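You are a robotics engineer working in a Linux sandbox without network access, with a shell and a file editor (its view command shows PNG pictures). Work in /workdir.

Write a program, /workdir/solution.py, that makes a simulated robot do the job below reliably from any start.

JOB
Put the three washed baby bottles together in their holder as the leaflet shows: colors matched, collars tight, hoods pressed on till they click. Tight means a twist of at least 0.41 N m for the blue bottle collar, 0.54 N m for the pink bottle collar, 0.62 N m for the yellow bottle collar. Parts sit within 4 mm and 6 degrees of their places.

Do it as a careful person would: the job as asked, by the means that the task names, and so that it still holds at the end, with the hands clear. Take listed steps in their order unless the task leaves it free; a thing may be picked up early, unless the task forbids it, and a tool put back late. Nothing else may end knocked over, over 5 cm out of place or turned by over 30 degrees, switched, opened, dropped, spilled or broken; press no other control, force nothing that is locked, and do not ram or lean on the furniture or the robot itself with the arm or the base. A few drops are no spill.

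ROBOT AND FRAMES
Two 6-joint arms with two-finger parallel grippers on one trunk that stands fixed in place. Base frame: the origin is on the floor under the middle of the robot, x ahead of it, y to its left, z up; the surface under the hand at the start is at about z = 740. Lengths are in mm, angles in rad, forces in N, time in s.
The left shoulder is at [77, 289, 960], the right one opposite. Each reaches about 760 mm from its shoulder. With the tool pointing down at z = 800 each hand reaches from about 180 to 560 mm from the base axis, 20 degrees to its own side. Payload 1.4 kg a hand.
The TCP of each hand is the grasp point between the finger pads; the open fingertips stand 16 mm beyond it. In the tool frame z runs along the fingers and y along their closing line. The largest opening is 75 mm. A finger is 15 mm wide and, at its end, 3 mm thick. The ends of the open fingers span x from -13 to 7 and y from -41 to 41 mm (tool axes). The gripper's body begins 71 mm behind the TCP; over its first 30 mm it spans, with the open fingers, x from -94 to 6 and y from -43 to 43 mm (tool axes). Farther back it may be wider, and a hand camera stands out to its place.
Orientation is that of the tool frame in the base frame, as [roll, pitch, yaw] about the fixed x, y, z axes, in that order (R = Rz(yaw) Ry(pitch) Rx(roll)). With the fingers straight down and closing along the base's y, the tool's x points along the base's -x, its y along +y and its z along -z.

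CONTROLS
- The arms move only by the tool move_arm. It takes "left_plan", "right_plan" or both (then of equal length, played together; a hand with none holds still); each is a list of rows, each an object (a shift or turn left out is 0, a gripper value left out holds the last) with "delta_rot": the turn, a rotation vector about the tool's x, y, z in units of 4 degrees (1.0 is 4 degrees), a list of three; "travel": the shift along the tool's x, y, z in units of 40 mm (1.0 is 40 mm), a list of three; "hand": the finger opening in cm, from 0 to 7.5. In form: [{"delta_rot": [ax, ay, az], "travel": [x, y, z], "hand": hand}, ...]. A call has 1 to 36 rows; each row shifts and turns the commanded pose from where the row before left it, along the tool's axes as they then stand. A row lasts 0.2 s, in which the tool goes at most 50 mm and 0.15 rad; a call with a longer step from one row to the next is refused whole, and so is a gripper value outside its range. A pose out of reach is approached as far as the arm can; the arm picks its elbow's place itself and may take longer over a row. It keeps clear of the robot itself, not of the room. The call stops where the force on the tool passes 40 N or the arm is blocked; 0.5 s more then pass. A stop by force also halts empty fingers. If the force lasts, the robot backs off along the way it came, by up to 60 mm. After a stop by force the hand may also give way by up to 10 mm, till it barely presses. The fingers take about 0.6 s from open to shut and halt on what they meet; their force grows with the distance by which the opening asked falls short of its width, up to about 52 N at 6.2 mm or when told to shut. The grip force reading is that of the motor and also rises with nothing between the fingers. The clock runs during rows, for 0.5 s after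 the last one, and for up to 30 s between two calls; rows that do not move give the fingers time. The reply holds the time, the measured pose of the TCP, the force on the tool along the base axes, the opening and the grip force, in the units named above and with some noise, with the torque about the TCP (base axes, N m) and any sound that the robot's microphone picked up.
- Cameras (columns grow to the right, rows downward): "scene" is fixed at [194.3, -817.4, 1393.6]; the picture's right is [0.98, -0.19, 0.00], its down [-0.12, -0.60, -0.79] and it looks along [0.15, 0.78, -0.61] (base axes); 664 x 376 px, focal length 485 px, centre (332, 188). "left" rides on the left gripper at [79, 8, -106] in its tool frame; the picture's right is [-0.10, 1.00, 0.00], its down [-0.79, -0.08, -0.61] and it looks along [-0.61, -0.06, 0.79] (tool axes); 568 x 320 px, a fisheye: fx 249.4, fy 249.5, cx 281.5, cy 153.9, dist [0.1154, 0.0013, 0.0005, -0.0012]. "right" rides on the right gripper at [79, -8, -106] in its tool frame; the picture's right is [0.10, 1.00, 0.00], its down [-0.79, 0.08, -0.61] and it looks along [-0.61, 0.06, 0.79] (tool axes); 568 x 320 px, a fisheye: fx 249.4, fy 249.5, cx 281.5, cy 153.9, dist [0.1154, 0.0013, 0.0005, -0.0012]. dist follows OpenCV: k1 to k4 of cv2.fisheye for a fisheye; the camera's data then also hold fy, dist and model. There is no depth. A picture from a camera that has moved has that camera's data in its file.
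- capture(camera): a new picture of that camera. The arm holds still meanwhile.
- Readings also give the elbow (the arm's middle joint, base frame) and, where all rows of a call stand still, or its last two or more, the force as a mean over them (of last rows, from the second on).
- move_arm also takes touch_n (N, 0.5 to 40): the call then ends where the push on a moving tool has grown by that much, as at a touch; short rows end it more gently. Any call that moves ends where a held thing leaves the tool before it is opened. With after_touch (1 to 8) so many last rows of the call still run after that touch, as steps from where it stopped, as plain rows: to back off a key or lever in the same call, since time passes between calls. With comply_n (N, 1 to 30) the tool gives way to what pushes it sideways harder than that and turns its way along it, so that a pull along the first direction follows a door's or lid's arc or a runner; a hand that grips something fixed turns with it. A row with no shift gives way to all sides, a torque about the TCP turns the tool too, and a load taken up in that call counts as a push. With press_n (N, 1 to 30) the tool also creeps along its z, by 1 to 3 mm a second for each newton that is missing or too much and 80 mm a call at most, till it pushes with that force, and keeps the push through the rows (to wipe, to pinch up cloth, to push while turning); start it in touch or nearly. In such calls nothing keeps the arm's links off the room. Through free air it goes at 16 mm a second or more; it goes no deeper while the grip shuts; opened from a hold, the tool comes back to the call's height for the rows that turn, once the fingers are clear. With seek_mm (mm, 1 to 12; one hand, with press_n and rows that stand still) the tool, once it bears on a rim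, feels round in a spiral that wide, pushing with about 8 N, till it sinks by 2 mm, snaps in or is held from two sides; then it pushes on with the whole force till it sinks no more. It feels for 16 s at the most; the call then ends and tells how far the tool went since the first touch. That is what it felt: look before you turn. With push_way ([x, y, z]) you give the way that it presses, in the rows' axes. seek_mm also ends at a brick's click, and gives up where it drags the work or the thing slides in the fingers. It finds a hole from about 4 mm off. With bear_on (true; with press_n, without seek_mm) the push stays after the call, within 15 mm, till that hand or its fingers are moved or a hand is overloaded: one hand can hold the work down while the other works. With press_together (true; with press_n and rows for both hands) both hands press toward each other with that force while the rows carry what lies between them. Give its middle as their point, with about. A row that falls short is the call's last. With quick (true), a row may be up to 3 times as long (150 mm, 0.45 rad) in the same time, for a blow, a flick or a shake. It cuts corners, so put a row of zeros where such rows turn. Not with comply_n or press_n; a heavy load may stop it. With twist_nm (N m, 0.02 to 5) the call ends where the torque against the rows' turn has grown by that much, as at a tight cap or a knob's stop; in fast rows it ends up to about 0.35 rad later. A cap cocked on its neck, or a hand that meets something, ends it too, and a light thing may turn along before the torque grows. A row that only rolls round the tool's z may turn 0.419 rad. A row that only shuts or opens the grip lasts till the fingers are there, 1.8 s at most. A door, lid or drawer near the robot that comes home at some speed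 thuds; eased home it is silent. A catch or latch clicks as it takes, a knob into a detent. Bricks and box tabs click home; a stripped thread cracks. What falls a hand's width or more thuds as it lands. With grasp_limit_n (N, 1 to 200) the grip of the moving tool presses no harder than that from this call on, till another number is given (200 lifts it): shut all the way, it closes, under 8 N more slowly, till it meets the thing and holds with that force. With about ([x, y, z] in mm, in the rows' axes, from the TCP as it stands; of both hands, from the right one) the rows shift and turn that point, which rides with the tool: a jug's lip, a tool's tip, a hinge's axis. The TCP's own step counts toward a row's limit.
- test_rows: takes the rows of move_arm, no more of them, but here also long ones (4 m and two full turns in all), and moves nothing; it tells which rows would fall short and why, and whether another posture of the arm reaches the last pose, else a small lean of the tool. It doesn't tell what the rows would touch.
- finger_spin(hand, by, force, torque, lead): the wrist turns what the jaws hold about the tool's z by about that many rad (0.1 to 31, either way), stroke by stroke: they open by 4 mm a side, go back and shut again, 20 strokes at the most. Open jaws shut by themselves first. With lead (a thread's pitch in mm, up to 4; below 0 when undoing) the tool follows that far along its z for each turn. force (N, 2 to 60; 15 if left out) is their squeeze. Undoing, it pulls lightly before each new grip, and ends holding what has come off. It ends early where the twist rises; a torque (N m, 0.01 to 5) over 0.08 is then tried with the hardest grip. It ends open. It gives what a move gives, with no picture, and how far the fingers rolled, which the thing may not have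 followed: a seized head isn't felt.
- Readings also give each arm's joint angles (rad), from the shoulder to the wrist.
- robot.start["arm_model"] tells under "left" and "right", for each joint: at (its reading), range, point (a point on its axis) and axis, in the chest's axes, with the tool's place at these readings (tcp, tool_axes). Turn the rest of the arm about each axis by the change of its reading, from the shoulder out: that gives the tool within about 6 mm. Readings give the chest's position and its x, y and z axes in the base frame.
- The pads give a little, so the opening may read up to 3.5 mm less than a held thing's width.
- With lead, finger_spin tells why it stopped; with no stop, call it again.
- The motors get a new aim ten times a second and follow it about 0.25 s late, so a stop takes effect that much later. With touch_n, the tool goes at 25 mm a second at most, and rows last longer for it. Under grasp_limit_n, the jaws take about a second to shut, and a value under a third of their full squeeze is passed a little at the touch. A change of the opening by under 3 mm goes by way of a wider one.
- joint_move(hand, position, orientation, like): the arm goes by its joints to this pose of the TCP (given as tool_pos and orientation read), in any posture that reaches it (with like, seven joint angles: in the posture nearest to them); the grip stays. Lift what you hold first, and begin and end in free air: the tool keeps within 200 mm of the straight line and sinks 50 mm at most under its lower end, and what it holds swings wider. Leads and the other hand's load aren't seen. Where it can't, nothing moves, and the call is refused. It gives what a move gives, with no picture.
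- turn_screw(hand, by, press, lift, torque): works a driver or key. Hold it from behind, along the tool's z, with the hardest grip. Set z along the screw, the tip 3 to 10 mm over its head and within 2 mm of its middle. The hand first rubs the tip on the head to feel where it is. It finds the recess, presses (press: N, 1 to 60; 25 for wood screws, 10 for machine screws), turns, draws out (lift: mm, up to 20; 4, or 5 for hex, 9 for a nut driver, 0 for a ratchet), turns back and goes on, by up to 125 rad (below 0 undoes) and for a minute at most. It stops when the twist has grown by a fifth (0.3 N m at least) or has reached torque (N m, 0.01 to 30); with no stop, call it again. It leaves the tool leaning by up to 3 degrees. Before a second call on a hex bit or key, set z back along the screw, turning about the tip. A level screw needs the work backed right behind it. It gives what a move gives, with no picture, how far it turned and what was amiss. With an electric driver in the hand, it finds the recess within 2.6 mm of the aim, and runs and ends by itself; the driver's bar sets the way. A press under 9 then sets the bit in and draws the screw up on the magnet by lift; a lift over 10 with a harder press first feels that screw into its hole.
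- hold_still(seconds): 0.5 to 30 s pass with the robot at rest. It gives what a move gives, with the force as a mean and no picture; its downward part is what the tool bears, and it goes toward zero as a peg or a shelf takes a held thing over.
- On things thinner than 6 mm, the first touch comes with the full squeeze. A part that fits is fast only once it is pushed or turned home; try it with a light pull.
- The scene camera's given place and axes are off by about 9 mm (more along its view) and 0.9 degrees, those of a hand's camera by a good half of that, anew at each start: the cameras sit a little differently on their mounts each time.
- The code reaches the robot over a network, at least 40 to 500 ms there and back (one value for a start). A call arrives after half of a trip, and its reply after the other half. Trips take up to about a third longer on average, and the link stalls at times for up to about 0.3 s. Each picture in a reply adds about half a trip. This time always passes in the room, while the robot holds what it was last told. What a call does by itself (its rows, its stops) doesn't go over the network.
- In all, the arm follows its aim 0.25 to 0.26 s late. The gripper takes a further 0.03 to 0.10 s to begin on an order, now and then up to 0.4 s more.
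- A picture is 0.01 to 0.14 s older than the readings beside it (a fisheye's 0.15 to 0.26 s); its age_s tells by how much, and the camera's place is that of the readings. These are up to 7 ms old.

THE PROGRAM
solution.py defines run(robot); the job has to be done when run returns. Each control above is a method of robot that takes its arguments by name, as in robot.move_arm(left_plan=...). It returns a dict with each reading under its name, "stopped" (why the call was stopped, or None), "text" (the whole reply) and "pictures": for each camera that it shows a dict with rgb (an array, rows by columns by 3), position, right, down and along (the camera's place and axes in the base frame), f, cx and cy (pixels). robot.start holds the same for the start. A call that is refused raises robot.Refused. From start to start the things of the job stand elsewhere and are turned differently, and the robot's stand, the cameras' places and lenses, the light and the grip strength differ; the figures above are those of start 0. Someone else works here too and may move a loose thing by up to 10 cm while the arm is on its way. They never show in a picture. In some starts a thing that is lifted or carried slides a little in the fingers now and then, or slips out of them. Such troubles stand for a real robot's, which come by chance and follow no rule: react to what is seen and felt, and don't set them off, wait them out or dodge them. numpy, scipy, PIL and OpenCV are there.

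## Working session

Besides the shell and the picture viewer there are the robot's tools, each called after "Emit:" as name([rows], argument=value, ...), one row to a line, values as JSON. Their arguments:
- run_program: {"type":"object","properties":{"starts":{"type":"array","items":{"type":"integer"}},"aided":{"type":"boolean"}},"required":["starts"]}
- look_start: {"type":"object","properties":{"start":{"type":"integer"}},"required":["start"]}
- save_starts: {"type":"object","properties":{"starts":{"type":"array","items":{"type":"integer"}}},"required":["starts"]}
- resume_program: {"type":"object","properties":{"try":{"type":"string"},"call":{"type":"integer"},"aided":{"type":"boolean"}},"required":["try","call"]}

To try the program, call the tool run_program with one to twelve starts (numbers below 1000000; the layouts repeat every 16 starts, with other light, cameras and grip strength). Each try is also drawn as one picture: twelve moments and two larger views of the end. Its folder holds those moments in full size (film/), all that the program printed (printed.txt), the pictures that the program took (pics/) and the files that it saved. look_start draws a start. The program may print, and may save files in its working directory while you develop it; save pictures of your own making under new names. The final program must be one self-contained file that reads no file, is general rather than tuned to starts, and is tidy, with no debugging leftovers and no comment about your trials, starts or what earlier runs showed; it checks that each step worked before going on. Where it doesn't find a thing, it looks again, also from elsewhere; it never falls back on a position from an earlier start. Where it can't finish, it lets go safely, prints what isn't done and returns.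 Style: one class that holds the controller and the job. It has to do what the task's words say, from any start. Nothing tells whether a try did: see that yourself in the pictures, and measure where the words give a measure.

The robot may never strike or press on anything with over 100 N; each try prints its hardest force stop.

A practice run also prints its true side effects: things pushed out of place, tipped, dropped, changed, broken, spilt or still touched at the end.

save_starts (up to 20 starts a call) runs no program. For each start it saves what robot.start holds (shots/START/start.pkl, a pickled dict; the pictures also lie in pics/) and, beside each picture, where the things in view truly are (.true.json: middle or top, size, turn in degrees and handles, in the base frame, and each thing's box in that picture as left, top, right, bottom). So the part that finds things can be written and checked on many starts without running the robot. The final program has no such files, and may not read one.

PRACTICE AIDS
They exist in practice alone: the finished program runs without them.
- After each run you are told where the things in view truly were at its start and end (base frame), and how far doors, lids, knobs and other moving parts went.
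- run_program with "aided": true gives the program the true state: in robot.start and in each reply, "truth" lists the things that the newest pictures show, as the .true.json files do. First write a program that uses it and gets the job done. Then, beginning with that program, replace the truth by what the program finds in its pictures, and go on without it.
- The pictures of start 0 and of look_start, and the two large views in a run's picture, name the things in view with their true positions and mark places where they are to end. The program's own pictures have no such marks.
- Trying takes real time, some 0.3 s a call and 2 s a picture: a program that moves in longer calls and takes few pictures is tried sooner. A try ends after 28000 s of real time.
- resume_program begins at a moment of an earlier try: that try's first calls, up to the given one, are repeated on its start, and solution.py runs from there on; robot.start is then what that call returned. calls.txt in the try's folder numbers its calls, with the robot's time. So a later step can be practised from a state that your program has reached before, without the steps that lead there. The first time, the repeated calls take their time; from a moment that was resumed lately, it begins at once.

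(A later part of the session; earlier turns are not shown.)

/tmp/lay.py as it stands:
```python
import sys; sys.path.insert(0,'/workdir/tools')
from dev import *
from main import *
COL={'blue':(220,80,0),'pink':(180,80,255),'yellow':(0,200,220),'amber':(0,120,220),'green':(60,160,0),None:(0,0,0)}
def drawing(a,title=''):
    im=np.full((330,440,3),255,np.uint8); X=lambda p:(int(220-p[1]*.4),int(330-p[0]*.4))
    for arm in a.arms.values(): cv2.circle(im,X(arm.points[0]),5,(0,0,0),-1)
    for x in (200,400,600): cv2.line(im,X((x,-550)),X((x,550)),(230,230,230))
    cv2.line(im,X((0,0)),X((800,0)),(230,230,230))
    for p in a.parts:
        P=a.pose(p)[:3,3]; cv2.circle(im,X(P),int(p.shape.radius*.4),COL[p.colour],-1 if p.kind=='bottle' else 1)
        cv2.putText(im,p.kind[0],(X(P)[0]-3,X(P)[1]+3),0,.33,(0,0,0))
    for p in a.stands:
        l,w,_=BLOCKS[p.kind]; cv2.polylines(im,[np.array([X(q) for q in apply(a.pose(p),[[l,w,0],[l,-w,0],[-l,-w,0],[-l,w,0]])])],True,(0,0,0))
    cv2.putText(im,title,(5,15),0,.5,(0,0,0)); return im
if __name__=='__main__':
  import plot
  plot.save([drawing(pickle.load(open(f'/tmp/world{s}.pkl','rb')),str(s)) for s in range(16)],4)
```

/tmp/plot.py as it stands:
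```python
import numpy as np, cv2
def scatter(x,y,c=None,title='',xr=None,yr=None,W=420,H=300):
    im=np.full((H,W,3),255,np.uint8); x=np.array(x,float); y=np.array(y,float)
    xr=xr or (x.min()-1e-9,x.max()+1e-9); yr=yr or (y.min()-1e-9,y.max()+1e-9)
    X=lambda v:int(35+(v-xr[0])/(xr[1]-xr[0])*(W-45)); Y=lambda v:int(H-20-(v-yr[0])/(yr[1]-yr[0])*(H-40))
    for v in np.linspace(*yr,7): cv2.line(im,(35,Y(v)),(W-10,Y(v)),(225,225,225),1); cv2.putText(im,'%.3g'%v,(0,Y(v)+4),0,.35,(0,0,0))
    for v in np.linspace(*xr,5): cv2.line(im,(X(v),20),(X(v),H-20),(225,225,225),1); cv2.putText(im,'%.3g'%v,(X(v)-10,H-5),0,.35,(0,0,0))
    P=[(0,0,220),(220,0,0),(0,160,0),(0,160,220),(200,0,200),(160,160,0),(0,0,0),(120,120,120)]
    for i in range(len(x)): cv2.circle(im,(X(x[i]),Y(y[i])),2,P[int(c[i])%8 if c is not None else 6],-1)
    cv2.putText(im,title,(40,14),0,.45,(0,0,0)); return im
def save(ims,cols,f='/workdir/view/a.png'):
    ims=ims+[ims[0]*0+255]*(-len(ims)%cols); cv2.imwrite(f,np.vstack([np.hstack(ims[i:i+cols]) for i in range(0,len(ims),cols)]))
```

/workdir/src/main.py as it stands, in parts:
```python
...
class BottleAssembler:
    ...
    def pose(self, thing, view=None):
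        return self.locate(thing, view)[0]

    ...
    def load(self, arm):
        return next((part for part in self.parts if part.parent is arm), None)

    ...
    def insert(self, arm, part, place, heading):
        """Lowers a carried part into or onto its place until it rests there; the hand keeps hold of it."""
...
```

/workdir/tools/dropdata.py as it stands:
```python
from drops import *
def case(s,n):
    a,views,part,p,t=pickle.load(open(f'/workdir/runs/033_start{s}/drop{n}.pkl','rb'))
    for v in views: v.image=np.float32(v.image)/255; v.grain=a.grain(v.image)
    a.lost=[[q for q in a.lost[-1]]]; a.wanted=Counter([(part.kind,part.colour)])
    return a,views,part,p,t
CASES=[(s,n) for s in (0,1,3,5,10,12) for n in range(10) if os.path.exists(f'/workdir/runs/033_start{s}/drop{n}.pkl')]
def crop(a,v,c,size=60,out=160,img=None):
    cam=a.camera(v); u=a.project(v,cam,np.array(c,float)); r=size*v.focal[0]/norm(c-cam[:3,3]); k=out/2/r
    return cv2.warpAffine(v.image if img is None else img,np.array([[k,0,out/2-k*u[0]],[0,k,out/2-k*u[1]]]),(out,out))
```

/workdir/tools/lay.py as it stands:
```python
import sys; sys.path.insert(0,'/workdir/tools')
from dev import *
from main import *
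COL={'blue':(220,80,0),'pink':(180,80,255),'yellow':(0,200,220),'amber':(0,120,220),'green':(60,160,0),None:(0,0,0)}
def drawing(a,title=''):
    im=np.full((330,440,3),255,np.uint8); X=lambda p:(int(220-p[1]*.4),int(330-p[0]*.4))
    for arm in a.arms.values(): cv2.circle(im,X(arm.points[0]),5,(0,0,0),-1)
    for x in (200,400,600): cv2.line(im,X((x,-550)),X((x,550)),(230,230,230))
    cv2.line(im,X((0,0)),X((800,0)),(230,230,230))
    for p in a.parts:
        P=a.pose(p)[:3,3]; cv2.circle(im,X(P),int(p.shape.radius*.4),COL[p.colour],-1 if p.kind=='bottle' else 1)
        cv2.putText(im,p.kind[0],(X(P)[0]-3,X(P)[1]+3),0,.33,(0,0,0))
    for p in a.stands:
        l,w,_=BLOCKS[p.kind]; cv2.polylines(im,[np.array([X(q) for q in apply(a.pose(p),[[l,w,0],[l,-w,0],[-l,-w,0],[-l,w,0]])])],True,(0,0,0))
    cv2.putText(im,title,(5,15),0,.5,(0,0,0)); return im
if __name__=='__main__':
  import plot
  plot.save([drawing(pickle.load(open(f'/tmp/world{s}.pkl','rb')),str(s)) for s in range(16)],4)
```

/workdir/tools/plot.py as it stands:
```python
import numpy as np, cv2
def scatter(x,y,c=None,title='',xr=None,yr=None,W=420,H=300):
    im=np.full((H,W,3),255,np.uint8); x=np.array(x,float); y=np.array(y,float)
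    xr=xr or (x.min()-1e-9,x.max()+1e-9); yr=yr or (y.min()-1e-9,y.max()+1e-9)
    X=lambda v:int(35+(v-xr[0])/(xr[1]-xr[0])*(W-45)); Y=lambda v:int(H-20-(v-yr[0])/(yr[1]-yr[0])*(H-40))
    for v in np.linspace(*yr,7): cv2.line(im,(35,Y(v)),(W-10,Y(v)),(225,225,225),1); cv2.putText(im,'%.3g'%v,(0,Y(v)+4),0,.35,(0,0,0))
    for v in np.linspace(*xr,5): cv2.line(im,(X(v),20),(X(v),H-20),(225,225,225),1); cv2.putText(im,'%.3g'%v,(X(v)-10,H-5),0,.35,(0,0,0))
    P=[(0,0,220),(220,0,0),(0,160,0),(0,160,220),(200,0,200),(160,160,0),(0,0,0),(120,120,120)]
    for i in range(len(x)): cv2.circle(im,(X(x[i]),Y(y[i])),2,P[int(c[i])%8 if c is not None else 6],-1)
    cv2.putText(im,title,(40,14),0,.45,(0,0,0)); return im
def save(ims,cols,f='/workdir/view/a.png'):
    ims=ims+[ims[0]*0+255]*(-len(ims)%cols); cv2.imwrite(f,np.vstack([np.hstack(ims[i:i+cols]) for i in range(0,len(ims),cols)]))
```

```bash
cd /workdir; export PYTHONWARNINGS=ignore; python tools/synth.py 100 164; (python tools/fake.py $(seq 100 131) > /tmp/f1.txt 2>&1 &) ; (python tools/fake.py $(seq 132 163) > /tmp/f2.txt 2>&1 &); sleep 5; cat > /tmp/dl.py <<'E'
import sys; sys.path.insert(0,'/workdir/tools')
from dropdata import *
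for s,n in CASES:
    a,views,part,p,t=pickle.load(open(f'/workdir/runs/033_start{s}/drop{n}.pkl','rb'))
    print(s,n,part.colour,part.kind,a.dropped_at[:3,3].round(),t and (t['centre'],t['tilt'],t['yaw'],t['foot_top_z'],'moved %.0f'%norm((t['centre']-p)[:2])),len(views))
E
python /tmp/dl.py
```

```text
0 0 green vent [500. -94. 868.] ([455.0, -154.0, 754.0], 83, -27.0, [727.0, 782.0], 'moved 75') 3
0 1 amber nipple [556. -63. 866.] ([581.0, -41.0, 758.0], 0, 178.0, [740.0, 777.0], 'moved 33') 3
0 2 blue hood [ 410. -265.  865.] ([420.0, -255.0, 767.0], 155, -109.0, [732.0, 802.0], 'moved 14') 3
0 3 pink collar [489. -75. 894.] ([414.0, -65.0, 750.0], 180, -8.0, [740.0, 760.0], 'moved 76') 3
0 4 blue bottle [468.  46. 866.] ([460.0, 64.0, 792.0], 0, -56.0, [740.0, 845.0], 'moved 20') 3
0 5 green vent [ 440. -231.  864.] ([453.0, -166.0, 754.0], 83, -28.0, [726.0, 783.0], 'moved 66') 3
0 6 amber nipple [413.  27. 865.] ([398.0, 46.0, 758.0], 0, -66.0, [740.0, 777.0], 'moved 24') 3
0 7 yellow hood [446. -51. 866.] ([463.0, -50.0, 770.0], 91, 122.0, [738.0, 802.0], 'moved 17') 3
0 8 blue collar [ 479. -102.  895.] ([448.0, -97.0, 765.0], 107, 33.0, [737.0, 793.0], 'moved 31') 3
0 9 yellow bottle [ 500. -184.  847.] None 3
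1 0 green vent [517.  -1. 867.] ([650.0, 25.0, 757.0], 91, 70.0, [733.0, 782.0], 'moved 136') 3
1 1 amber nipple [597.  99. 864.] ([612.0, 106.0, 758.0], 0, 134.0, [740.0, 777.0], 'moved 17') 3
1 2 blue hood [415.  81. 852.] ([417.0, 82.0, 764.0], 0, 26.0, [740.0, 788.0], 'moved 2') 3
1 3 yellow collar [490.  55. 888.] ([388.0, 30.0, 765.0], 99, -23.0, [730.0, 801.0], 'moved 105') 3
1 4 yellow bottle [510.  -9. 868.] ([439.0, 154.0, 766.0], 90, -15.0, [729.0, 803.0], 'moved 178') 3
1 5 green vent [531.  27. 865.] ([643.0, -51.0, 752.0], 78, 146.0, [722.0, 782.0], 'moved 137') 3
1 6 amber nipple [399. 176. 864.] ([403.0, 177.0, 758.0], 0, -115.0, [740.0, 777.0], 'moved 4') 3
1 7 pink hood [385. -54. 790.] ([384.0, -53.0, 764.0], 0, 69.0, [740.0, 788.0], 'moved 1') 3
1 8 pink collar [321. 199. 866.] ([324.0, 201.0, 750.0], 0, -111.0, [740.0, 760.0], 'moved 3') 2
1 9 blue bottle [515. 136. 864.] ([529.0, 229.0, 766.0], 90, 175.0, [735.0, 797.0], 'moved 94') 3
3 0 green vent [ 478. -295.  866.] ([473.0, -320.0, 789.0], 0, -70.0, [752.0, 827.0], 'moved 26') 3
3 1 amber nipple [268.  16. 866.] ([271.0, 14.0, 758.0], 0, 159.0, [740.0, 777.0], 'moved 4') 3
3 2 yellow hood [ 324. -177.  864.] ([223.0, -151.0, 765.0], 96, 55.0, [738.0, 792.0], 'moved 104') 2
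3 3 yellow collar [416. -72. 865.] ([399.0, -99.0, 750.0], 0, -123.0, [740.0, 760.0], 'moved 32') 3
3 4 yellow bottle [ 475. -132.  863.] ([582.0, -143.0, 766.0], 90, 98.0, [732.0, 800.0], 'moved 108') 3
3 5 green vent [ 515. -243.  864.] ([521.0, -286.0, 796.0], 23, -130.0, [753.0, 840.0], 'moved 44') 3
3 6 amber nipple [587. -61. 864.] ([591.0, -67.0, 758.0], 0, 41.0, [740.0, 777.0], 'moved 7') 3
3 7 blue hood [ 454. -133.  888.] ([378.0, -204.0, 767.0], 146, 147.0, [730.0, 803.0], 'moved 104') 3
3 8 pink collar [469. -92. 910.] ([398.0, -22.0, 764.0], 42, -49.0, [733.0, 794.0], 'moved 99') 3
3 9 blue bottle [457.  78. 866.] ([447.0, 121.0, 792.0], 0, -77.0, [740.0, 845.0], 'moved 44') 3
5 0 green vent [555.  -6. 870.] ([592.0, -56.0, 754.0], 83, 84.0, [728.0, 780.0], 'moved 62') 3
5 1 amber nipple [544. 117. 861.] ([553.0, 87.0, 757.0], 115, 89.0, [733.0, 780.0], 'moved 32') 3
5 2 blue hood [522. -72. 875.] ([478.0, -104.0, 764.0], 0, 114.0, [740.0, 788.0], 'moved 54') 3
5 3 pink collar [440. 147. 868.] ([443.0, 151.0, 750.0], 0, -111.0, [740.0, 760.0], 'moved 5') 3
5 4 blue bottle [395. 272. 850.] ([401.0, 276.0, 792.0], 0, 142.0, [740.0, 845.0], 'moved 7') 3
5 5 green vent [ 583. -171.  864.] ([572.0, -268.0, 754.0], 73, -53.0, [720.0, 788.0], 'moved 97') 3
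5 6 amber nipple [472.  48. 866.] ([459.0, 64.0, 758.0], 0, -2.0, [740.0, 777.0], 'moved 21') 3
5 7 pink hood [ 423. -105.  865.] ([233.0, -177.0, 24.0], 180, -118.0, [0.0, 48.0], 'moved 203') 3
5 8 blue collar [473. -26. 865.] ([431.0, -26.0, 750.0], 0, -87.0, [740.0, 760.0], 'moved 42') 3
5 9 yellow bottle [501. 255. 780.] ([503.0, 260.0, 792.0], 0, 17.0, [740.0, 845.0], 'moved 5') 3
10 0 green vent [532. -16. 870.] ([536.0, -19.0, 826.0], 0, -59.0, [789.0, 864.0], 'moved 5') 3
10 1 amber nipple [603. -32. 867.] ([619.0, -37.0, 758.0], 0, 135.0, [740.0, 777.0], 'moved 17') 3
10 2 pink hood [515. -30. 885.] ([389.0, -66.0, 767.0], 144, 102.0, [727.0, 806.0], 'moved 131') 3
10 3 yellow collar [533. -16. 909.] ([536.0, -22.0, 853.0], 20, -53.0, [833.0, 873.0], 'moved 7') 3
10 4 blue bottle [528.  68. 832.] ([529.0, 69.0, 798.0], 0, -132.0, [746.0, 851.0], 'moved 1') 3
10 5 green vent [535. -16. 869.] ([355.0, 79.0, 752.0], 78, -78.0, [720.0, 783.0], 'moved 203') 3
10 6 amber nipple [529. -15. 888.] ([582.0, -36.0, 763.0], 69, -102.0, [739.0, 786.0], 'moved 58') 3
10 7 yellow hood [531. -18. 907.] ([534.0, -21.0, 885.0], 3, 39.0, [860.0, 910.0], 'moved 4') 3
10 8 blue collar [456. -39. 883.] ([430.0, -45.0, 750.0], 0, -96.0, [740.0, 760.0], 'moved 26') 3
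10 9 yellow bottle [412. 178. 862.] ([363.0, 314.0, 766.0], 90, 71.0, [730.0, 801.0], 'moved 144') 3
12 0 green vent [ 557. -264.  865.] ([539.0, -293.0, 796.0], 25, -100.0, [755.0, 838.0], 'moved 34') 3
12 1 amber nipple [618.  61. 818.] ([622.0, 57.0, 758.0], 0, 5.0, [740.0, 777.0], 'moved 6') 3
12 2 yellow hood [520. 117. 867.] ([584.0, 58.0, 766.0], 102, 148.0, [730.0, 802.0], 'moved 87') 3
12 3 yellow collar [507. -49. 890.] ([427.0, -61.0, 750.0], 180, -25.0, [740.0, 760.0], 'moved 81') 3
12 4 blue bottle [475.  97. 866.] ([489.0, 80.0, 766.0], 90, 150.0, [738.0, 794.0], 'moved 22') 3
12 5 green vent [ 582. -177.  865.] ([651.0, -225.0, 751.0], 78, -75.0, [720.0, 783.0], 'moved 84') 3
12 6 amber nipple [ 318. -202.  867.] ([297.0, -219.0, 758.0], 0, -30.0, [740.0, 777.0], 'moved 27') 2
12 7 blue hood [518. -95. 891.] ([512.0, -122.0, 800.0], 0, -157.0, [776.0, 824.0], 'moved 28') 3
12 8 blue collar [528. -70. 904.] ([676.0, -83.0, 762.0], 134, -103.0, [731.0, 793.0], 'moved 149') 3
12 9 yellow bottle [499. -10. 866.] ([407.0, 7.0, 766.0], 90, -103.0, [736.0, 797.0], 'moved 94') 3
```

```bash
cd /workdir; grep -h -i "Trying\|Stopped\|Not done" runs/02[6-9]_*/printed.txt runs/03[0-2]_*/printed.txt | sed 's/^[0-9]* //' | sed 's/blue\|pink\|yellow\|amber\|green//' | sort | uniq -c | sort -rn; for d in runs/032_*; do echo $d $(grep -c . $d/calls.txt) $(cat $d/printed.txt | tr '\n' ' '); done; cat /tmp/f1.txt /tmp/f2.txt
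```

```text
     23 Trying again: the  collar does not go in.
     14 Trying again: the fingers closed to 32 mm on the nipple.
     14 Trying again: the  hood does not click.
      9 Trying again: the  nipple is not where it was.
      8 Trying again: the right hand was stopped: stopped in row 15 (right hand): the arm was blocked; the commanded pose is now the measured one.
      8 Trying again: the fingers closed to 33 mm on the nipple.
      7 Trying again: the fingers closed to 32 mm on the vent.
      6 Trying again: the  collar is not where it was.
      6 Trying again: right hand out of reach, approached as far as the arm can.
      4 Trying again: the right hand was stopped: stopped in row 16 (right hand): the arm was blocked; the commanded pose is now the measured one.
      4 Trying again: the left hand was stopped: stopped in row 7 (left hand): the arm was blocked; the commanded pose is now the measured one.
      3 Trying again: the right hand was stopped: stopped in row 14 (right hand): the arm was blocked; the commanded pose is now the measured one.
      3 Trying again: the left hand was stopped: stopped in row 11 (left hand): the arm was blocked; the commanded pose is now the measured one.
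      3 Trying again: the  vent is not where it was.
      2 Trying again: the right hand was stopped: stopped in row 4 (right hand): the arm was blocked; the commanded pose is now the measured one.
      2 Trying again: the right hand was stopped: stopped in row 17 (right hand): the arm was blocked; the commanded pose is now the measured one.
      2 Trying again: the right hand was stopped: stopped in row 13 (right hand): the arm was blocked; the commanded pose is now the measured one.
      2 Trying again: the  hood is not where it was.
      2 Trying again: the  hood does not sit right.
      2 Not done: hood of the  bottle.
      2 Not done: hood of the  bottle, hood of the pink bottle, hood of the yellow bottle.
      2 Not done: collar of the  bottle, collar of the yellow bottle, hood of the blue bottle, hood of the pink bottle, hood of the yellow bottle.
      1 Trying again: the right hand was stopped: stopped in row 7 (right hand): the force on the tool passed its limit at 40 N (the readings are from after the stop); the commanded pose is now the measured one.
      1 Trying again: the right hand was stopped: stopped in row 7 (right hand): the arm was blocked; the commanded pose is now the measured one.
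      1 Trying again: the right hand was stopped: stopped in row 18 (right hand): the arm was blocked; the commanded pose is now the measured one.
      1 Trying again: the right hand was stopped: stopped in row 12 (right hand): the arm was blocked; the commanded pose is now the measured one.
      1 Trying again: the left hand was stopped: stopped in row 6 (left hand): the arm was blocked; the commanded pose is now the measured one.
      1 Trying again: the fingers closed to 33 mm on the vent.
      1 Trying again: the  nipple does not sit right.
      1 Trying again: the  nipple does not go in.
      1 Not done: collar of the  bottle, hood of the blue bottle, hood of the pink bottle, hood of the yellow bottle.
      1 Not done: collar of the  bottle, collar of the pink bottle, collar of the yellow bottle, hood of the blue bottle, hood of the pink bottle, hood of the yellow bottle.
      1 ("right hand would fall short: row 2, 3 (row 2: the arm would meet the robot's body; short by 19.0 mm and 0.157 rad; no clear posture reaches the last pose from here)", {'stopped': None, 'right hand would fall short': "row 2, 3 (row 2: the arm would meet the robot's body; short by 19.0 mm and 0.157 rad; no clear posture reaches the last pose from here)", 'pictures': {}})
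runs/032_start54 726 Trying again: the fingers closed to 32 mm on the nipple. Trying again: the yellow collar is not where it was. All three bottles are put together.
runs/032_start55 557 Trying again: the green vent is not where it was. All three bottles are put together.
runs/032_start56 623 All three bottles are put together.
runs/032_start57 615 Trying again: the green vent is not where it was. All three bottles are put together.
runs/032_start58 603 All three bottles are put together.
runs/032_start59 587 All three bottles are put together.
runs/032_start60 537 Trying again: the amber nipple is not where it was. All three bottles are put together.
runs/032_start61 552 All three bottles are put together.
runs/032_start62 582 Trying again: the yellow collar is not where it was. All three bottles are put together.
runs/032_start63 662 All three bottles are put together.
runs/032_start64 545 Trying again: the amber nipple is not where it was. All three bottles are put together.
runs/032_start65 515 Trying again: the amber nipple is not where it was. All three bottles are put together.
```

```bash
sleep 560; cat /tmp/f1.txt /tmp/f2.txt
```

```text
(no output)
```

```bash
cd /workdir; ps aux | grep -c "fake.py"; cat /tmp/f1.txt /tmp/f2.txt; cmp solution.py keep/solution_032.py && echo "solution = 032"
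```

```text
1
100 [] calls 457 sim s 840 cpu 47 {'park': 9.58, 'lee': 0.03, 'reach_for': 4.27, 'set_down': 14.11, 'insert': 8.77, 'tighten': 14.12, 'twist_tight': 48.32, 'look_from': 8.23} ['right amber nipple '] hard ['amber nipple pink cup right 0.86 take 0.24 give 0.32 ease 0.09'] 18 (26, 'run_down')
101 [] calls 513 sim s 954 cpu 49 {'park': 9.45, 'lee': -0.07, 'reach_for': -29.75, 'insert': -34.29, 'set_down': 26.82, 'tighten': 9.52, 'twist_tight': 40.06, 'look_from': 8.57} ['left pink bottle '] hard ['amber nipple pink bottle right 0.78 take 0.55 give 0.37 ease -1.07'] 18 (23, 'run_down')
102 [] calls 457 sim s 869 cpu 45 {'park': 9.64, 'lee': -0.01, 'reach_for': 4.4, 'insert': 2.3, 'tighten': 13.43, 'twist_tight': 48.16, 'look_from': 8.35} [] hard [] 18 (26, 'run_down')
103 [] calls 432 sim s 765 cpu 43 {'park': 9.28, 'lee': 0.02, 'reach_for': 5.11, 'insert': 9.5, 'tighten': 13.07, 'twist_tight': 40.31, 'look_from': 8.6} [] hard [] 18 (24, 'run_down')
104 [] calls 513 sim s 951 cpu 47 {'park': 9.16, 'lee': 0.03, 'reach_for': 4.39, 'insert': 4.16, 'tighten': 14.01, 'twist_tight': 48.21, 'look_from': 23.74} [] hard [] 19 (25, 'run_down')
105 [] calls 432 sim s 775 cpu 42 {'park': 9.41, 'lee': 0.03, 'reach_for': 3.56, 'insert': 2.1, 'tighten': 13.86, 'twist_tight': 40.1, 'look_from': 8.35} [] hard [] 18 (26, 'run_down')
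106 [] calls 493 sim s 834 cpu 43 {'park': 13.97, 'lee': 0.03, 'reach_for': 4.09, 'insert': 1.19, 'set_down': 28.31, 'tighten': 4.78, 'twist_tight': 39.5, 'look_from': 8.89} ['left pink bottle '] hard [] 18 (21, 'run_down')
107 [] calls 451 sim s 814 cpu 45 {'park': 8.53, 'lee': 0.03, 'reach_for': 4.19, 'set_down': 13.98, 'insert': 8.66, 'tighten': 12.1, 'twist_tight': 48.24, 'look_from': 8.41} ['right amber nipple '] hard ['amber nipple pink cup right 0.78 take 0.29 give 0.63 ease 0.30'] 18 (26, 'run_down')
108 [] calls 489 sim s 894 cpu 37 {'park': 8.46, 'lee': 0.03, 'reach_for': 4.7, 'insert': 1.65, 'tighten': 10.97, 'twist_tight': 48.05, 'look_from': 8.8} [] hard ['amber nipple yellow bottle left 0.94 take -0.28 give -0.35 ease 0.18', 'pink hood pink bottle right 0.86 take 0.34 give 0.36 ease 0.28'] 18 (24, 'run_down')
109 [] calls 465 sim s 844 cpu 33 {'park': 9.82, 'lee': 0.03, 'reach_for': 7.94, 'set_down': 24.49, 'insert': 1.1, 'tighten': 14.37, 'twist_tight': 41.4, 'look_from': 47.82} ['left amber nipple '] hard [] 18 (27, 'run_down')
110 [] calls 445 sim s 832 cpu 31 {'park': 7.79, 'lee': 0.04, 'reach_for': 4.71, 'insert': 2.71, 'tighten': 14.12, 'twist_tight': 48.04, 'look_from': 65.38} [] hard [] 18 (25, 'run_down')
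111 [] calls 439 sim s 811 cpu 36 {'park': 7.86, 'lee': 0.03, 'reach_for': 5.69, 'insert': 8.77, 'tighten': 6.55, 'twist_tight': 40.26, 'look_from': 8.7} [] hard [] 18 (26, 'run_down')
112 [] calls 436 sim s 779 cpu 36 {'park': 9.68, 'lee': 0.04, 'reach_for': 4.56, 'insert': 3.98, 'tighten': 13.84, 'twist_tight': 48.29, 'look_from': 8.54} [] hard [] 18 (25, 'run_down')
113 [] calls 439 sim s 780 cpu 37 {'park': 9.96, 'lee': 0.03, 'reach_for': 4.66, 'insert': 2.77, 'tighten': 13.9, 'twist_tight': 40.23, 'look_from': 7.74} [] hard [] 18 (25, 'run_down')
114 [] calls 457 sim s 823 cpu 36 {'park': 9.34, 'lee': 0.03, 'reach_for': 3.46, 'insert': 6.3, 'set_down': 29.45, 'tighten': 13.03, 'twist_tight': 40.05, 'look_from': 8.17} ['left pink bottle '] hard [] 18 (26, 'run_down')
115 [] calls 446 sim s 827 cpu 33 {'park': 9.67, 'lee': 0.03, 'reach_for': 4.26, 'insert': 6.7, 'tighten': 14.13, 'twist_tight': 48.21, 'look_from': 8.82} [] hard [] 18 (25, 'run_down')
116 [] calls 439 sim s 809 cpu 34 {'park': 9.48, 'lee': 0.03, 'reach_for': 4.64, 'insert': 4.31, 'tighten': 14.21, 'twist_tight': 48.11, 'look_from': 8.43} [] hard [] 18 (25, 'run_down')
117 [] calls 448 sim s 798 cpu 41 {'park': 9.45, 'lee': 0.02, 'reach_for': 4.53, 'set_down': 24.59, 'insert': 0.62, 'tighten': 14.16, 'twist_tight': 40.2, 'look_from': 8.8} ['right amber nipple '] hard [] 18 (25, 'run_down')
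118 [] calls 439 sim s 825 cpu 44 {'park': 10.2, 'lee': -0.01, 'reach_for': 4.21, 'insert': 2.1, 'tighten': 14.08, 'twist_tight': 48.09, 'look_from': 8.78} [] hard [] 18 (27, 'run_down')
119 [] calls 443 sim s 799 cpu 36 {'park': 8.08, 'lee': 0.03, 'reach_for': 4.68, 'insert': 2.91, 'tighten': 14.3, 'twist_tight': 47.55, 'look_from': 47.72} [] hard [] 18 (26, 'run_down')
120 [] calls 455 sim s 821 cpu 47 {'park': 13.96, 'lee': 0.03, 'reach_for': -4.54, 'insert': -4.4, 'set_down': 20.57, 'tighten': 13.97, 'twist_tight': 40.43, 'look_from': 8.39} ['left pink bottle '] hard ['amber nipple yellow bottle right 0.86 take 0.31 give 0.07 ease -0.58'] 18 (24, 'run_down')
121 [] calls 445 sim s 790 cpu 41 {'park': 9.15, 'lee': 0.03, 'reach_for': 4.47, 'set_down': 14.92, 'insert': 10.86, 'tighten': 14.32, 'twist_tight': 40.21, 'look_from': 8.1} ['right yellow hood '] hard [] 18 (25, 'run_down')
122 [] calls 434 sim s 783 cpu 41 {'park': 9.37, 'lee': -0.02, 'reach_for': -24.76, 'insert': -13.14, 'tighten': 14.1, 'twist_tight': 39.99, 'look_from': 8.75} [] hard ['pink bottle pink cup right 0.50 take 0.56 give 1.12 ease -1.07'] 18 (27, 'run_down')
123 [] calls 458 sim s 790 cpu 41 {'park': 12.03, 'lee': 0.03, 'reach_for': 4.81, 'set_down': 13.98, 'insert': 4.43, 'tighten': 6.78, 'twist_tight': 39.97, 'look_from': 8.66} ['right amber nipple ', 'left amber nipple '] hard [] 18 (24, 'run_down')
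124 [] calls 462 sim s 834 cpu 33 {'park': 9.03, 'lee': 0.03, 'reach_for': 4.62, 'insert': 9.75, 'tighten': 10.58, 'twist_tight': 40.37, 'look_from': 8.78} [] hard [] 19 (26, 'run_down')
125 [] calls 495 sim s 900 cpu 31 {'park': 8.75, 'lee': 0.04, 'reach_for': 4.57, 'insert': 10.65, 'tighten': 14.1, 'twist_tight': 40.35, 'look_from': 8.73} [] hard [] 19 (26, 'run_down')
126 [] calls 436 sim s 790 cpu 33 {'park': 9.52, 'lee': 0.03, 'reach_for': 4.27, 'insert': 2.73, 'tighten': 13.82, 'twist_tight': 40.58, 'look_from': 8.45} [] hard [] 18 (25, 'run_down')
127 [] calls 430 sim s 765 cpu 29 {'park': 8.35, 'lee': -0.4, 'reach_for': 5.3, 'insert': 4.78, 'tighten': 6.74, 'twist_tight': 40.38, 'look_from': 8.18} [] hard [] 18 (25, 'run_down')
128 [] calls 477 sim s 865 cpu 36 {'park': 9.31, 'lee': 0.04, 'reach_for': 4.32, 'insert': 11.31, 'tighten': 12.82, 'twist_tight': 47.5, 'look_from': 8.77} [] hard [] 18 (25, 'run_down')
129 [] calls 458 sim s 798 cpu 37 {'park': 9.09, 'lee': 0.03, 'reach_for': 4.81, 'set_down': 18.2, 'insert': 1.15, 'tighten': 8.99, 'twist_tight': 40.19, 'look_from': 8.36} ['right amber nipple ', 'right amber nipple '] hard [] 18 (25, 'run_down')
130 [] calls 442 sim s 762 cpu 36 {'park': 13.97, 'lee': 0.03, 'reach_for': 4.86, 'set_down': 25.64, 'insert': 4.1, 'tighten': 6.2, 'twist_tight': 40.14, 'look_from': 8.74} ['right amber nipple '] hard [] 18 (25, 'run_down')
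131 [] calls 450 sim s 804 cpu 32 {'park': 9.37, 'lee': 0.03, 'reach_for': 4.38, 'insert': 2.19, 'tighten': 14.42, 'twist_tight': 47.92, 'look_from': 47.42} [] hard [] 18 (25, 'run_down')
132 [] calls 436 sim s 791 cpu 43 {'park': 9.58, 'lee': 0.03, 'reach_for': 7.17, 'insert': 11.46, 'tighten': 8.6, 'twist_tight': 40.39, 'look_from': 8.94} [] hard [] 18 (25, 'run_down')
133 [] calls 475 sim s 863 cpu 47 {'park': 8.9, 'lee': 0.03, 'reach_for': 4.44, 'insert': 2.81, 'tighten': 10.59, 'twist_tight': 47.93, 'look_from': 47.59} [] hard ['amber nipple yellow bottle left 0.94 take -0.52 give 0.16 ease -0.28'] 18 (24, 'run_down')
134 [] calls 450 sim s 822 cpu 43 {'park': 8.55, 'lee': 0.02, 'reach_for': 4.26, 'insert': 4.02, 'tighten': 12.22, 'twist_tight': 49.06, 'look_from': 8.76} [] hard [] 18 (25, 'run_down')
135 [] calls 437 sim s 786 cpu 45 {'park': 9.68, 'lee': 0.04, 'reach_for': 4.83, 'insert': 3.67, 'tighten': 11.17, 'twist_tight': 39.82, 'look_from': 8.83} [] hard ['amber nipple yellow bottle left 0.94 take -0.27 give -0.39 ease 0.18'] 18 (24, 'run_down')
136 [] calls 447 sim s 806 cpu 50 {'park': 9.5, 'lee': 0.02, 'reach_for': 5.58, 'insert': 8.19, 'tighten': 5.94, 'twist_tight': 40.16, 'set_down': 8.81, 'look_from': 8.56} ['left yellow hood '] hard ['yellow hood yellow bottle left 0.78 take -1.88 give -0.76 ease -0.09'] 18 (25, 'run_down')
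137 [] calls 440 sim s 812 cpu 41 {'park': 8.99, 'lee': -0.01, 'reach_for': -4.3, 'insert': 6.64, 'tighten': 14.4, 'twist_tight': 40.14, 'look_from': 8.29} [] hard ['pink bottle pink cup left 0.94 take 0.29 give -0.21 ease 0.27'] 18 (26, 'run_down')
138 [] calls 474 sim s 854 cpu 44 {'park': 9.1, 'lee': 0.03, 'reach_for': 4.59, 'insert': 2.86, 'tighten': 11.33, 'twist_tight': 47.59, 'look_from': 47.55} [] hard [] 19 (26, 'run_down')
139 [] calls 445 sim s 835 cpu 39 {'park': 9.4, 'lee': -0.06, 'reach_for': 4.6, 'insert': 7.92, 'tighten': 14.38, 'twist_tight': 47.73, 'look_from': 47.52} [] hard [] 18 (25, 'run_down')
140 [] calls 440 sim s 814 cpu 40 {'park': 8.77, 'lee': 0.04, 'reach_for': 4.38, 'insert': 2.47, 'tighten': 14.03, 'twist_tight': 47.99, 'look_from': 8.76} [] hard [] 18 (28, 'run_down')
141 [] calls 498 sim s 859 cpu 29 {'park': 10.22, 'lee': 0.03, 'reach_for': 4.27, 'insert': 5.28, 'tighten': 6.04, 'twist_tight': 40.54, 'look_from': 8.48} [] hard [] 18 (22, 'run_down')
142 [] calls 455 sim s 844 cpu 34 {'park': 11.72, 'lee': 0.03, 'reach_for': 5.51, 'insert': 8.85, 'tighten': 7.53, 'twist_tight': 40.26, 'set_down': 19.28, 'look_from': 8.59} ['left yellow hood '] hard ['yellow hood yellow bottle left 0.86 take -2.00 give -0.79 ease 0.31'] 18 (25, 'run_down')
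143 [] calls 443 sim s 805 cpu 39 {'park': 9.6, 'lee': 0.02, 'reach_for': 4.38, 'insert': 5.2, 'tighten': 13.4, 'twist_tight': 40.08, 'look_from': 65.94} [] hard [] 18 (25, 'run_down')
144 [] calls 468 sim s 862 cpu 46 {'park': 9.4, 'lee': 0.03, 'reach_for': 4.25, 'set_down': 22.19, 'insert': 0.68, 'tighten': 9.56, 'twist_tight': 40.02, 'look_from': 8.26} ['right amber nipple '] hard ['pink bottle pink cup left 0.94 take -0.03 give -0.08 ease 0.20'] 18 (25, 'run_down')
145 [] calls 434 sim s 775 cpu 37 {'park': 9.39, 'lee': 0.03, 'reach_for': 4.48, 'insert': 2.28, 'tighten': 14.44, 'twist_tight': 40.25, 'look_from': 8.76} [] hard ['pink hood pink bottle right 0.86 take -0.26 give -0.01 ease 0.29'] 18 (25, 'run_down')
146 [] calls 439 sim s 789 cpu 31 {'park': 9.42, 'lee': 0.02, 'reach_for': 4.65, 'insert': 8.65, 'tighten': 14.19, 'twist_tight': 40.02, 'look_from': 8.77} [] hard [] 18 (26, 'run_down')
147 [] calls 454 sim s 783 cpu 36 {'park': 9.29, 'lee': 0.03, 'reach_for': 4.67, 'insert': 10.54, 'tighten': 11.48, 'twist_tight': 48.37, 'look_from': 8.71} [] hard [] 18 (22, 'run_down')
148 [] calls 442 sim s 794 cpu 37 {'park': 9.64, 'lee': 0.03, 'reach_for': 4.49, 'insert': 7.89, 'tighten': 13.84, 'twist_tight': 48.16, 'look_from': 8.79} [] hard [] 18 (25, 'run_down')
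149 [] calls 439 sim s 799 cpu 41 {'park': 9.53, 'lee': 0.03, 'reach_for': 5.16, 'insert': 8.09, 'tighten': 11.02, 'twist_tight': 40.61, 'look_from': 8.7} [] hard [] 18 (25, 'run_down')
150 [] calls 430 sim s 745 cpu 36 {'park': 13.97, 'lee': 0.03, 'reach_for': 4.25, 'insert': 4.77, 'tighten': 13.15, 'twist_tight': 40.41, 'look_from': 8.88} [] hard ['amber nipple yellow bottle right 0.78 take 2.64 give 0.73 ease 0.21'] 18 (24, 'run_down')
151 [] calls 452 sim s 807 cpu 45 {'park': 9.59, 'lee': 0.03, 'reach_for': 4.67, 'set_down': 21.55, 'insert': 3.55, 'tighten': 14.11, 'twist_tight': 40.2, 'look_from': 8.11} ['right amber nipple '] hard ['amber nipple yellow bottle left 0.94 take -0.25 give -0.46 ease 0.18'] 18 (24, 'run_down')
152 [] calls 449 sim s 811 cpu 49 {'park': 9.64, 'lee': 0.03, 'reach_for': 5.28, 'insert': 4.62, 'tighten': 10.88, 'twist_tight': 40.59, 'set_down': 23.77, 'look_from': 8.63} ['left yellow hood '] hard [] 18 (24, 'run_down')
153 [] calls 485 sim s 887 cpu 37 {'park': 8.51, 'lee': 0.02, 'reach_for': 4.2, 'insert': 7.2, 'tighten': 13.89, 'twist_tight': 48.89, 'look_from': 28.51} [] hard ['amber nipple yellow bottle left 0.94 take -0.16 give -0.64 ease 0.18'] 18 (25, 'run_down')
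154 [] calls 459 sim s 854 cpu 45 {'park': 9.36, 'lee': 0.03, 'reach_for': 7.75, 'set_down': 16.28, 'insert': 9.88, 'tighten': 14.3, 'twist_tight': 48.08, 'look_from': 8.73} ['right amber nipple '] hard [] 18 (25, 'run_down')
155 [] calls 430 sim s 758 cpu 35 {'park': 9.64, 'lee': 0.03, 'reach_for': 4.72, 'insert': 1.53, 'tighten': 11.58, 'twist_tight': 40.95, 'look_from': 8.24} [] hard [] 18 (25, 'run_down')
156 [] calls 432 sim s 757 cpu 29 {'park': 9.39, 'lee': 0.03, 'reach_for': 5.9, 'insert': 2.43, 'tighten': 6.24, 'twist_tight': 40.01, 'look_from': 8.6} [] hard [] 18 (25, 'run_down')
157 [] calls 435 sim s 789 cpu 33 {'park': 9.54, 'lee': 0.03, 'reach_for': 4.94, 'insert': 6.03, 'tighten': 13.31, 'twist_tight': 47.85, 'look_from': 81.24} [] hard [] 18 (25, 'run_down')
158 [] calls 487 sim s 918 cpu 45 {'park': 9.58, 'lee': -0.0, 'reach_for': 4.46, 'set_down': 19.66, 'insert': 9.78, 'tighten': 14.09, 'twist_tight': 47.11, 'look_from': 48.12} ['left amber nipple '] hard ['pink bottle pink cup left 0.94 take -0.02 give -0.00 ease -1.00'] 19 (26, 'run_down')
159 [] calls 436 sim s 793 cpu 36 {'park': 9.73, 'lee': 0.04, 'reach_for': 4.77, 'insert': 5.48, 'tighten': 13.39, 'twist_tight': 42.69, 'look_from': 8.48} [] hard [] 18 (25, 'run_down')
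160 [] calls 439 sim s 792 cpu 30 {'park': 7.14, 'lee': 0.03, 'reach_for': 4.29, 'insert': 1.8, 'tighten': 12.45, 'twist_tight': 47.49, 'look_from': 65.7} [] hard [] 18 (25, 'run_down')
161 [] calls 441 sim s 811 cpu 32 {'park': 8.68, 'lee': -0.03, 'reach_for': 4.34, 'insert': 5.34, 'tighten': 14.15, 'twist_tight': 47.83, 'look_from': 5.75} [] hard [] 18 (25, 'run_down')
162 [] calls 443 sim s 807 cpu 32 {'park': 9.99, 'lee': 0.03, 'reach_for': 5.52, 'insert': 7.14, 'tighten': -0.85, 'twist_tight': 40.13, 'look_from': 7.94} [] hard [] 18 (25, 'run_down')
163 [] calls 432 sim s 761 cpu 32 {'park': 42.38, 'lee': -0.07, 'reach_for': -6.72, 'insert': -18.92, 'tighten': 12.22, 'twist_tight': 40.17, 'look_from': 8.61} [] hard ['amber nipple yellow bottle right 0.50 take 0.46 give 0.05 ease -1.07'] 18 (24, 'run_down')
solution = 032
```

```bash
cd /workdir; export PYTHONWARNINGS=ignore; python - <<'E'
import sys; sys.path.insert(0,'/workdir/tools')
from lay import *
import plot
S=[101,120,122,133,136,158,163,127,137,100,144,162]
plot.save([drawing(pickle.load(open(f'/tmp/world{s}.pkl','rb')),str(s)) for s in S],4)
for s in S:
    a=pickle.load(open(f'/tmp/world{s}.pkl','rb'))
    far=sorted(((min(norm((a.pose(p)[:3,3]-m.points[0])[:2]) for m in a.arms.values()),p.colour,p.kind,a.pose(p)[:2,3].round().tolist()) for p in a.parts),reverse=True)[:3]
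    print(s,[(round(d),c,k,P) for d,c,k,P in far])
for s in range(16):
    a=pickle.load(open(f'/tmp/world{s}.pkl','rb'))
    far=sorted(((min(norm((a.pose(p)[:3,3]-m.points[0])[:2]) for m in a.arms.values()),p.colour,p.kind,a.pose(p)[:2,3].round().tolist()) for p in a.parts),reverse=True)[:3]
    print(s,[(round(d),c,k,P) for d,c,k,P in far])
E
```

```text
101 [(738, 'amber', 'nipple', [782.0, 146.0]), (675, 'blue', 'bottle', [729.0, 213.0]), (644, 'pink', 'bottle', [674.0, 105.0])]
120 [(673, 'amber', 'nipple', [702.0, -97.0]), (636, 'pink', 'bottle', [653.0, 70.0]), (600, 'green', 'vent', [655.0, -373.0])]
122 [(702, 'pink', 'bottle', [738.0, 121.0]), (605, 'green', 'vent', [663.0, -342.0]), (558, 'blue', 'cup', [566.0, -64.0])]
133 [(704, 'amber', 'nipple', [713.0, 37.0]), (675, 'amber', 'nipple', [732.0, 239.0]), (649, 'yellow', 'hood', [678.0, -102.0])]
136 [(544, 'pink', 'bottle', [560.0, 87.0]), (540, 'blue', 'bottle', [574.0, -133.0]), (527, 'green', 'vent', [568.0, -439.0])]
158 [(690, 'pink', 'bottle', [750.0, 283.0]), (657, 'amber', 'nipple', [692.0, 123.0]), (642, 'green', 'vent', [685.0, -154.0])]
163 [(737, 'amber', 'nipple', [749.0, 38.0]), (636, 'pink', 'bottle', [629.0, -15.0]), (578, 'green', 'vent', [621.0, -440.0])]
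127 [(568, 'pink', 'bottle', [567.0, 44.0]), (533, 'green', 'vent', [591.0, -346.0]), (497, 'blue', 'cup', [498.0, -64.0])]
137 [(621, 'blue', 'cup', [610.0, -10.0]), (612, 'pink', 'bottle', [650.0, 136.0]), (581, 'pink', 'cup', [605.0, -98.0])]
100 [(673, 'amber', 'nipple', [684.0, -48.0]), (627, 'pink', 'bottle', [687.0, 268.0]), (597, 'pink', 'cup', [590.0, -26.0])]
144 [(643, 'pink', 'bottle', [673.0, 104.0]), (642, 'amber', 'nipple', [686.0, -159.0]), (600, 'blue', 'cup', [583.0, -7.0])]
162 [(528, 'pink', 'bottle', [551.0, 107.0]), (479, 'yellow', 'cup', [508.0, -132.0]), (474, 'green', 'vent', [532.0, -341.0])]
0 [(599, 'amber', 'nipple', [595.0, -31.0]), (538, 'pink', 'bottle', [582.0, 170.0]), (526, 'blue', 'cup', [498.0, -8.0])]
1 [(577, 'green', 'vent', [615.0, -143.0]), (576, 'amber', 'nipple', [604.0, 110.0]), (574, 'pink', 'bottle', [626.0, 208.0])]
2 [(652, 'amber', 'nipple', [647.0, 18.0]), (632, 'green', 'vent', [684.0, -401.0]), (604, 'blue', 'cup', [625.0, -86.0])]
3 [(578, 'amber', 'nipple', [587.0, -64.0]), (530, 'pink', 'bottle', [550.0, 98.0]), (505, 'blue', 'cup', [469.0, -4.0])]
4 [(583, 'yellow', 'hood', [569.0, 16.0]), (579, 'pink', 'bottle', [637.0, 351.0]), (535, 'blue', 'bottle', [567.0, 129.0])]
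5 [(573, 'pink', 'cup', [553.0, -8.0]), (571, 'pink', 'bottle', [629.0, 253.0]), (541, 'yellow', 'cup', [561.0, -96.0])]
6 [(696, 'amber', 'nipple', [747.0, 191.0]), (611, 'yellow', 'cup', [615.0, -46.0]), (605, 'pink', 'cup', [607.0, 42.0])]
7 [(513, 'pink', 'cup', [502.0, -40.0]), (498, 'blue', 'cup', [489.0, 47.0]), (496, 'green', 'vent', [555.0, -256.0])]
8 [(676, 'amber', 'nipple', [678.0, -26.0]), (615, 'blue', 'cup', [599.0, 3.0]), (608, 'blue', 'bottle', [633.0, 97.0])]
9 [(656, 'blue', 'bottle', [715.0, 326.0]), (615, 'yellow', 'cup', [604.0, 13.0]), (593, 'green', 'vent', [645.0, -203.0])]
10 [(621, 'amber', 'nipple', [625.0, -40.0]), (556, 'green', 'vent', [608.0, -206.0]), (553, 'pink', 'bottle', [606.0, 212.0])]
11 [(583, 'yellow', 'cup', [570.0, -18.0]), (582, 'green', 'vent', [627.0, -169.0]), (574, 'pink', 'cup', [586.0, 69.0])]
12 [(610, 'amber', 'nipple', [620.0, 59.0]), (551, 'green', 'vent', [611.0, -302.0]), (545, 'blue', 'cup', [527.0, 19.0])]
13 [(572, 'amber', 'nipple', [632.0, 325.0]), (524, 'yellow', 'cup', [513.0, -37.0]), (516, 'pink', 'cup', [512.0, 51.0])]
14 [(603, 'amber', 'nipple', [632.0, 110.0]), (564, 'pink', 'cup', [548.0, 16.0]), (538, 'yellow', 'cup', [547.0, -72.0])]
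15 [(629, 'pink', 'cup', [623.0, 21.0]), (624, 'yellow', 'cup', [638.0, -65.0]), (581, 'blue', 'cup', [608.0, 108.0])]
```

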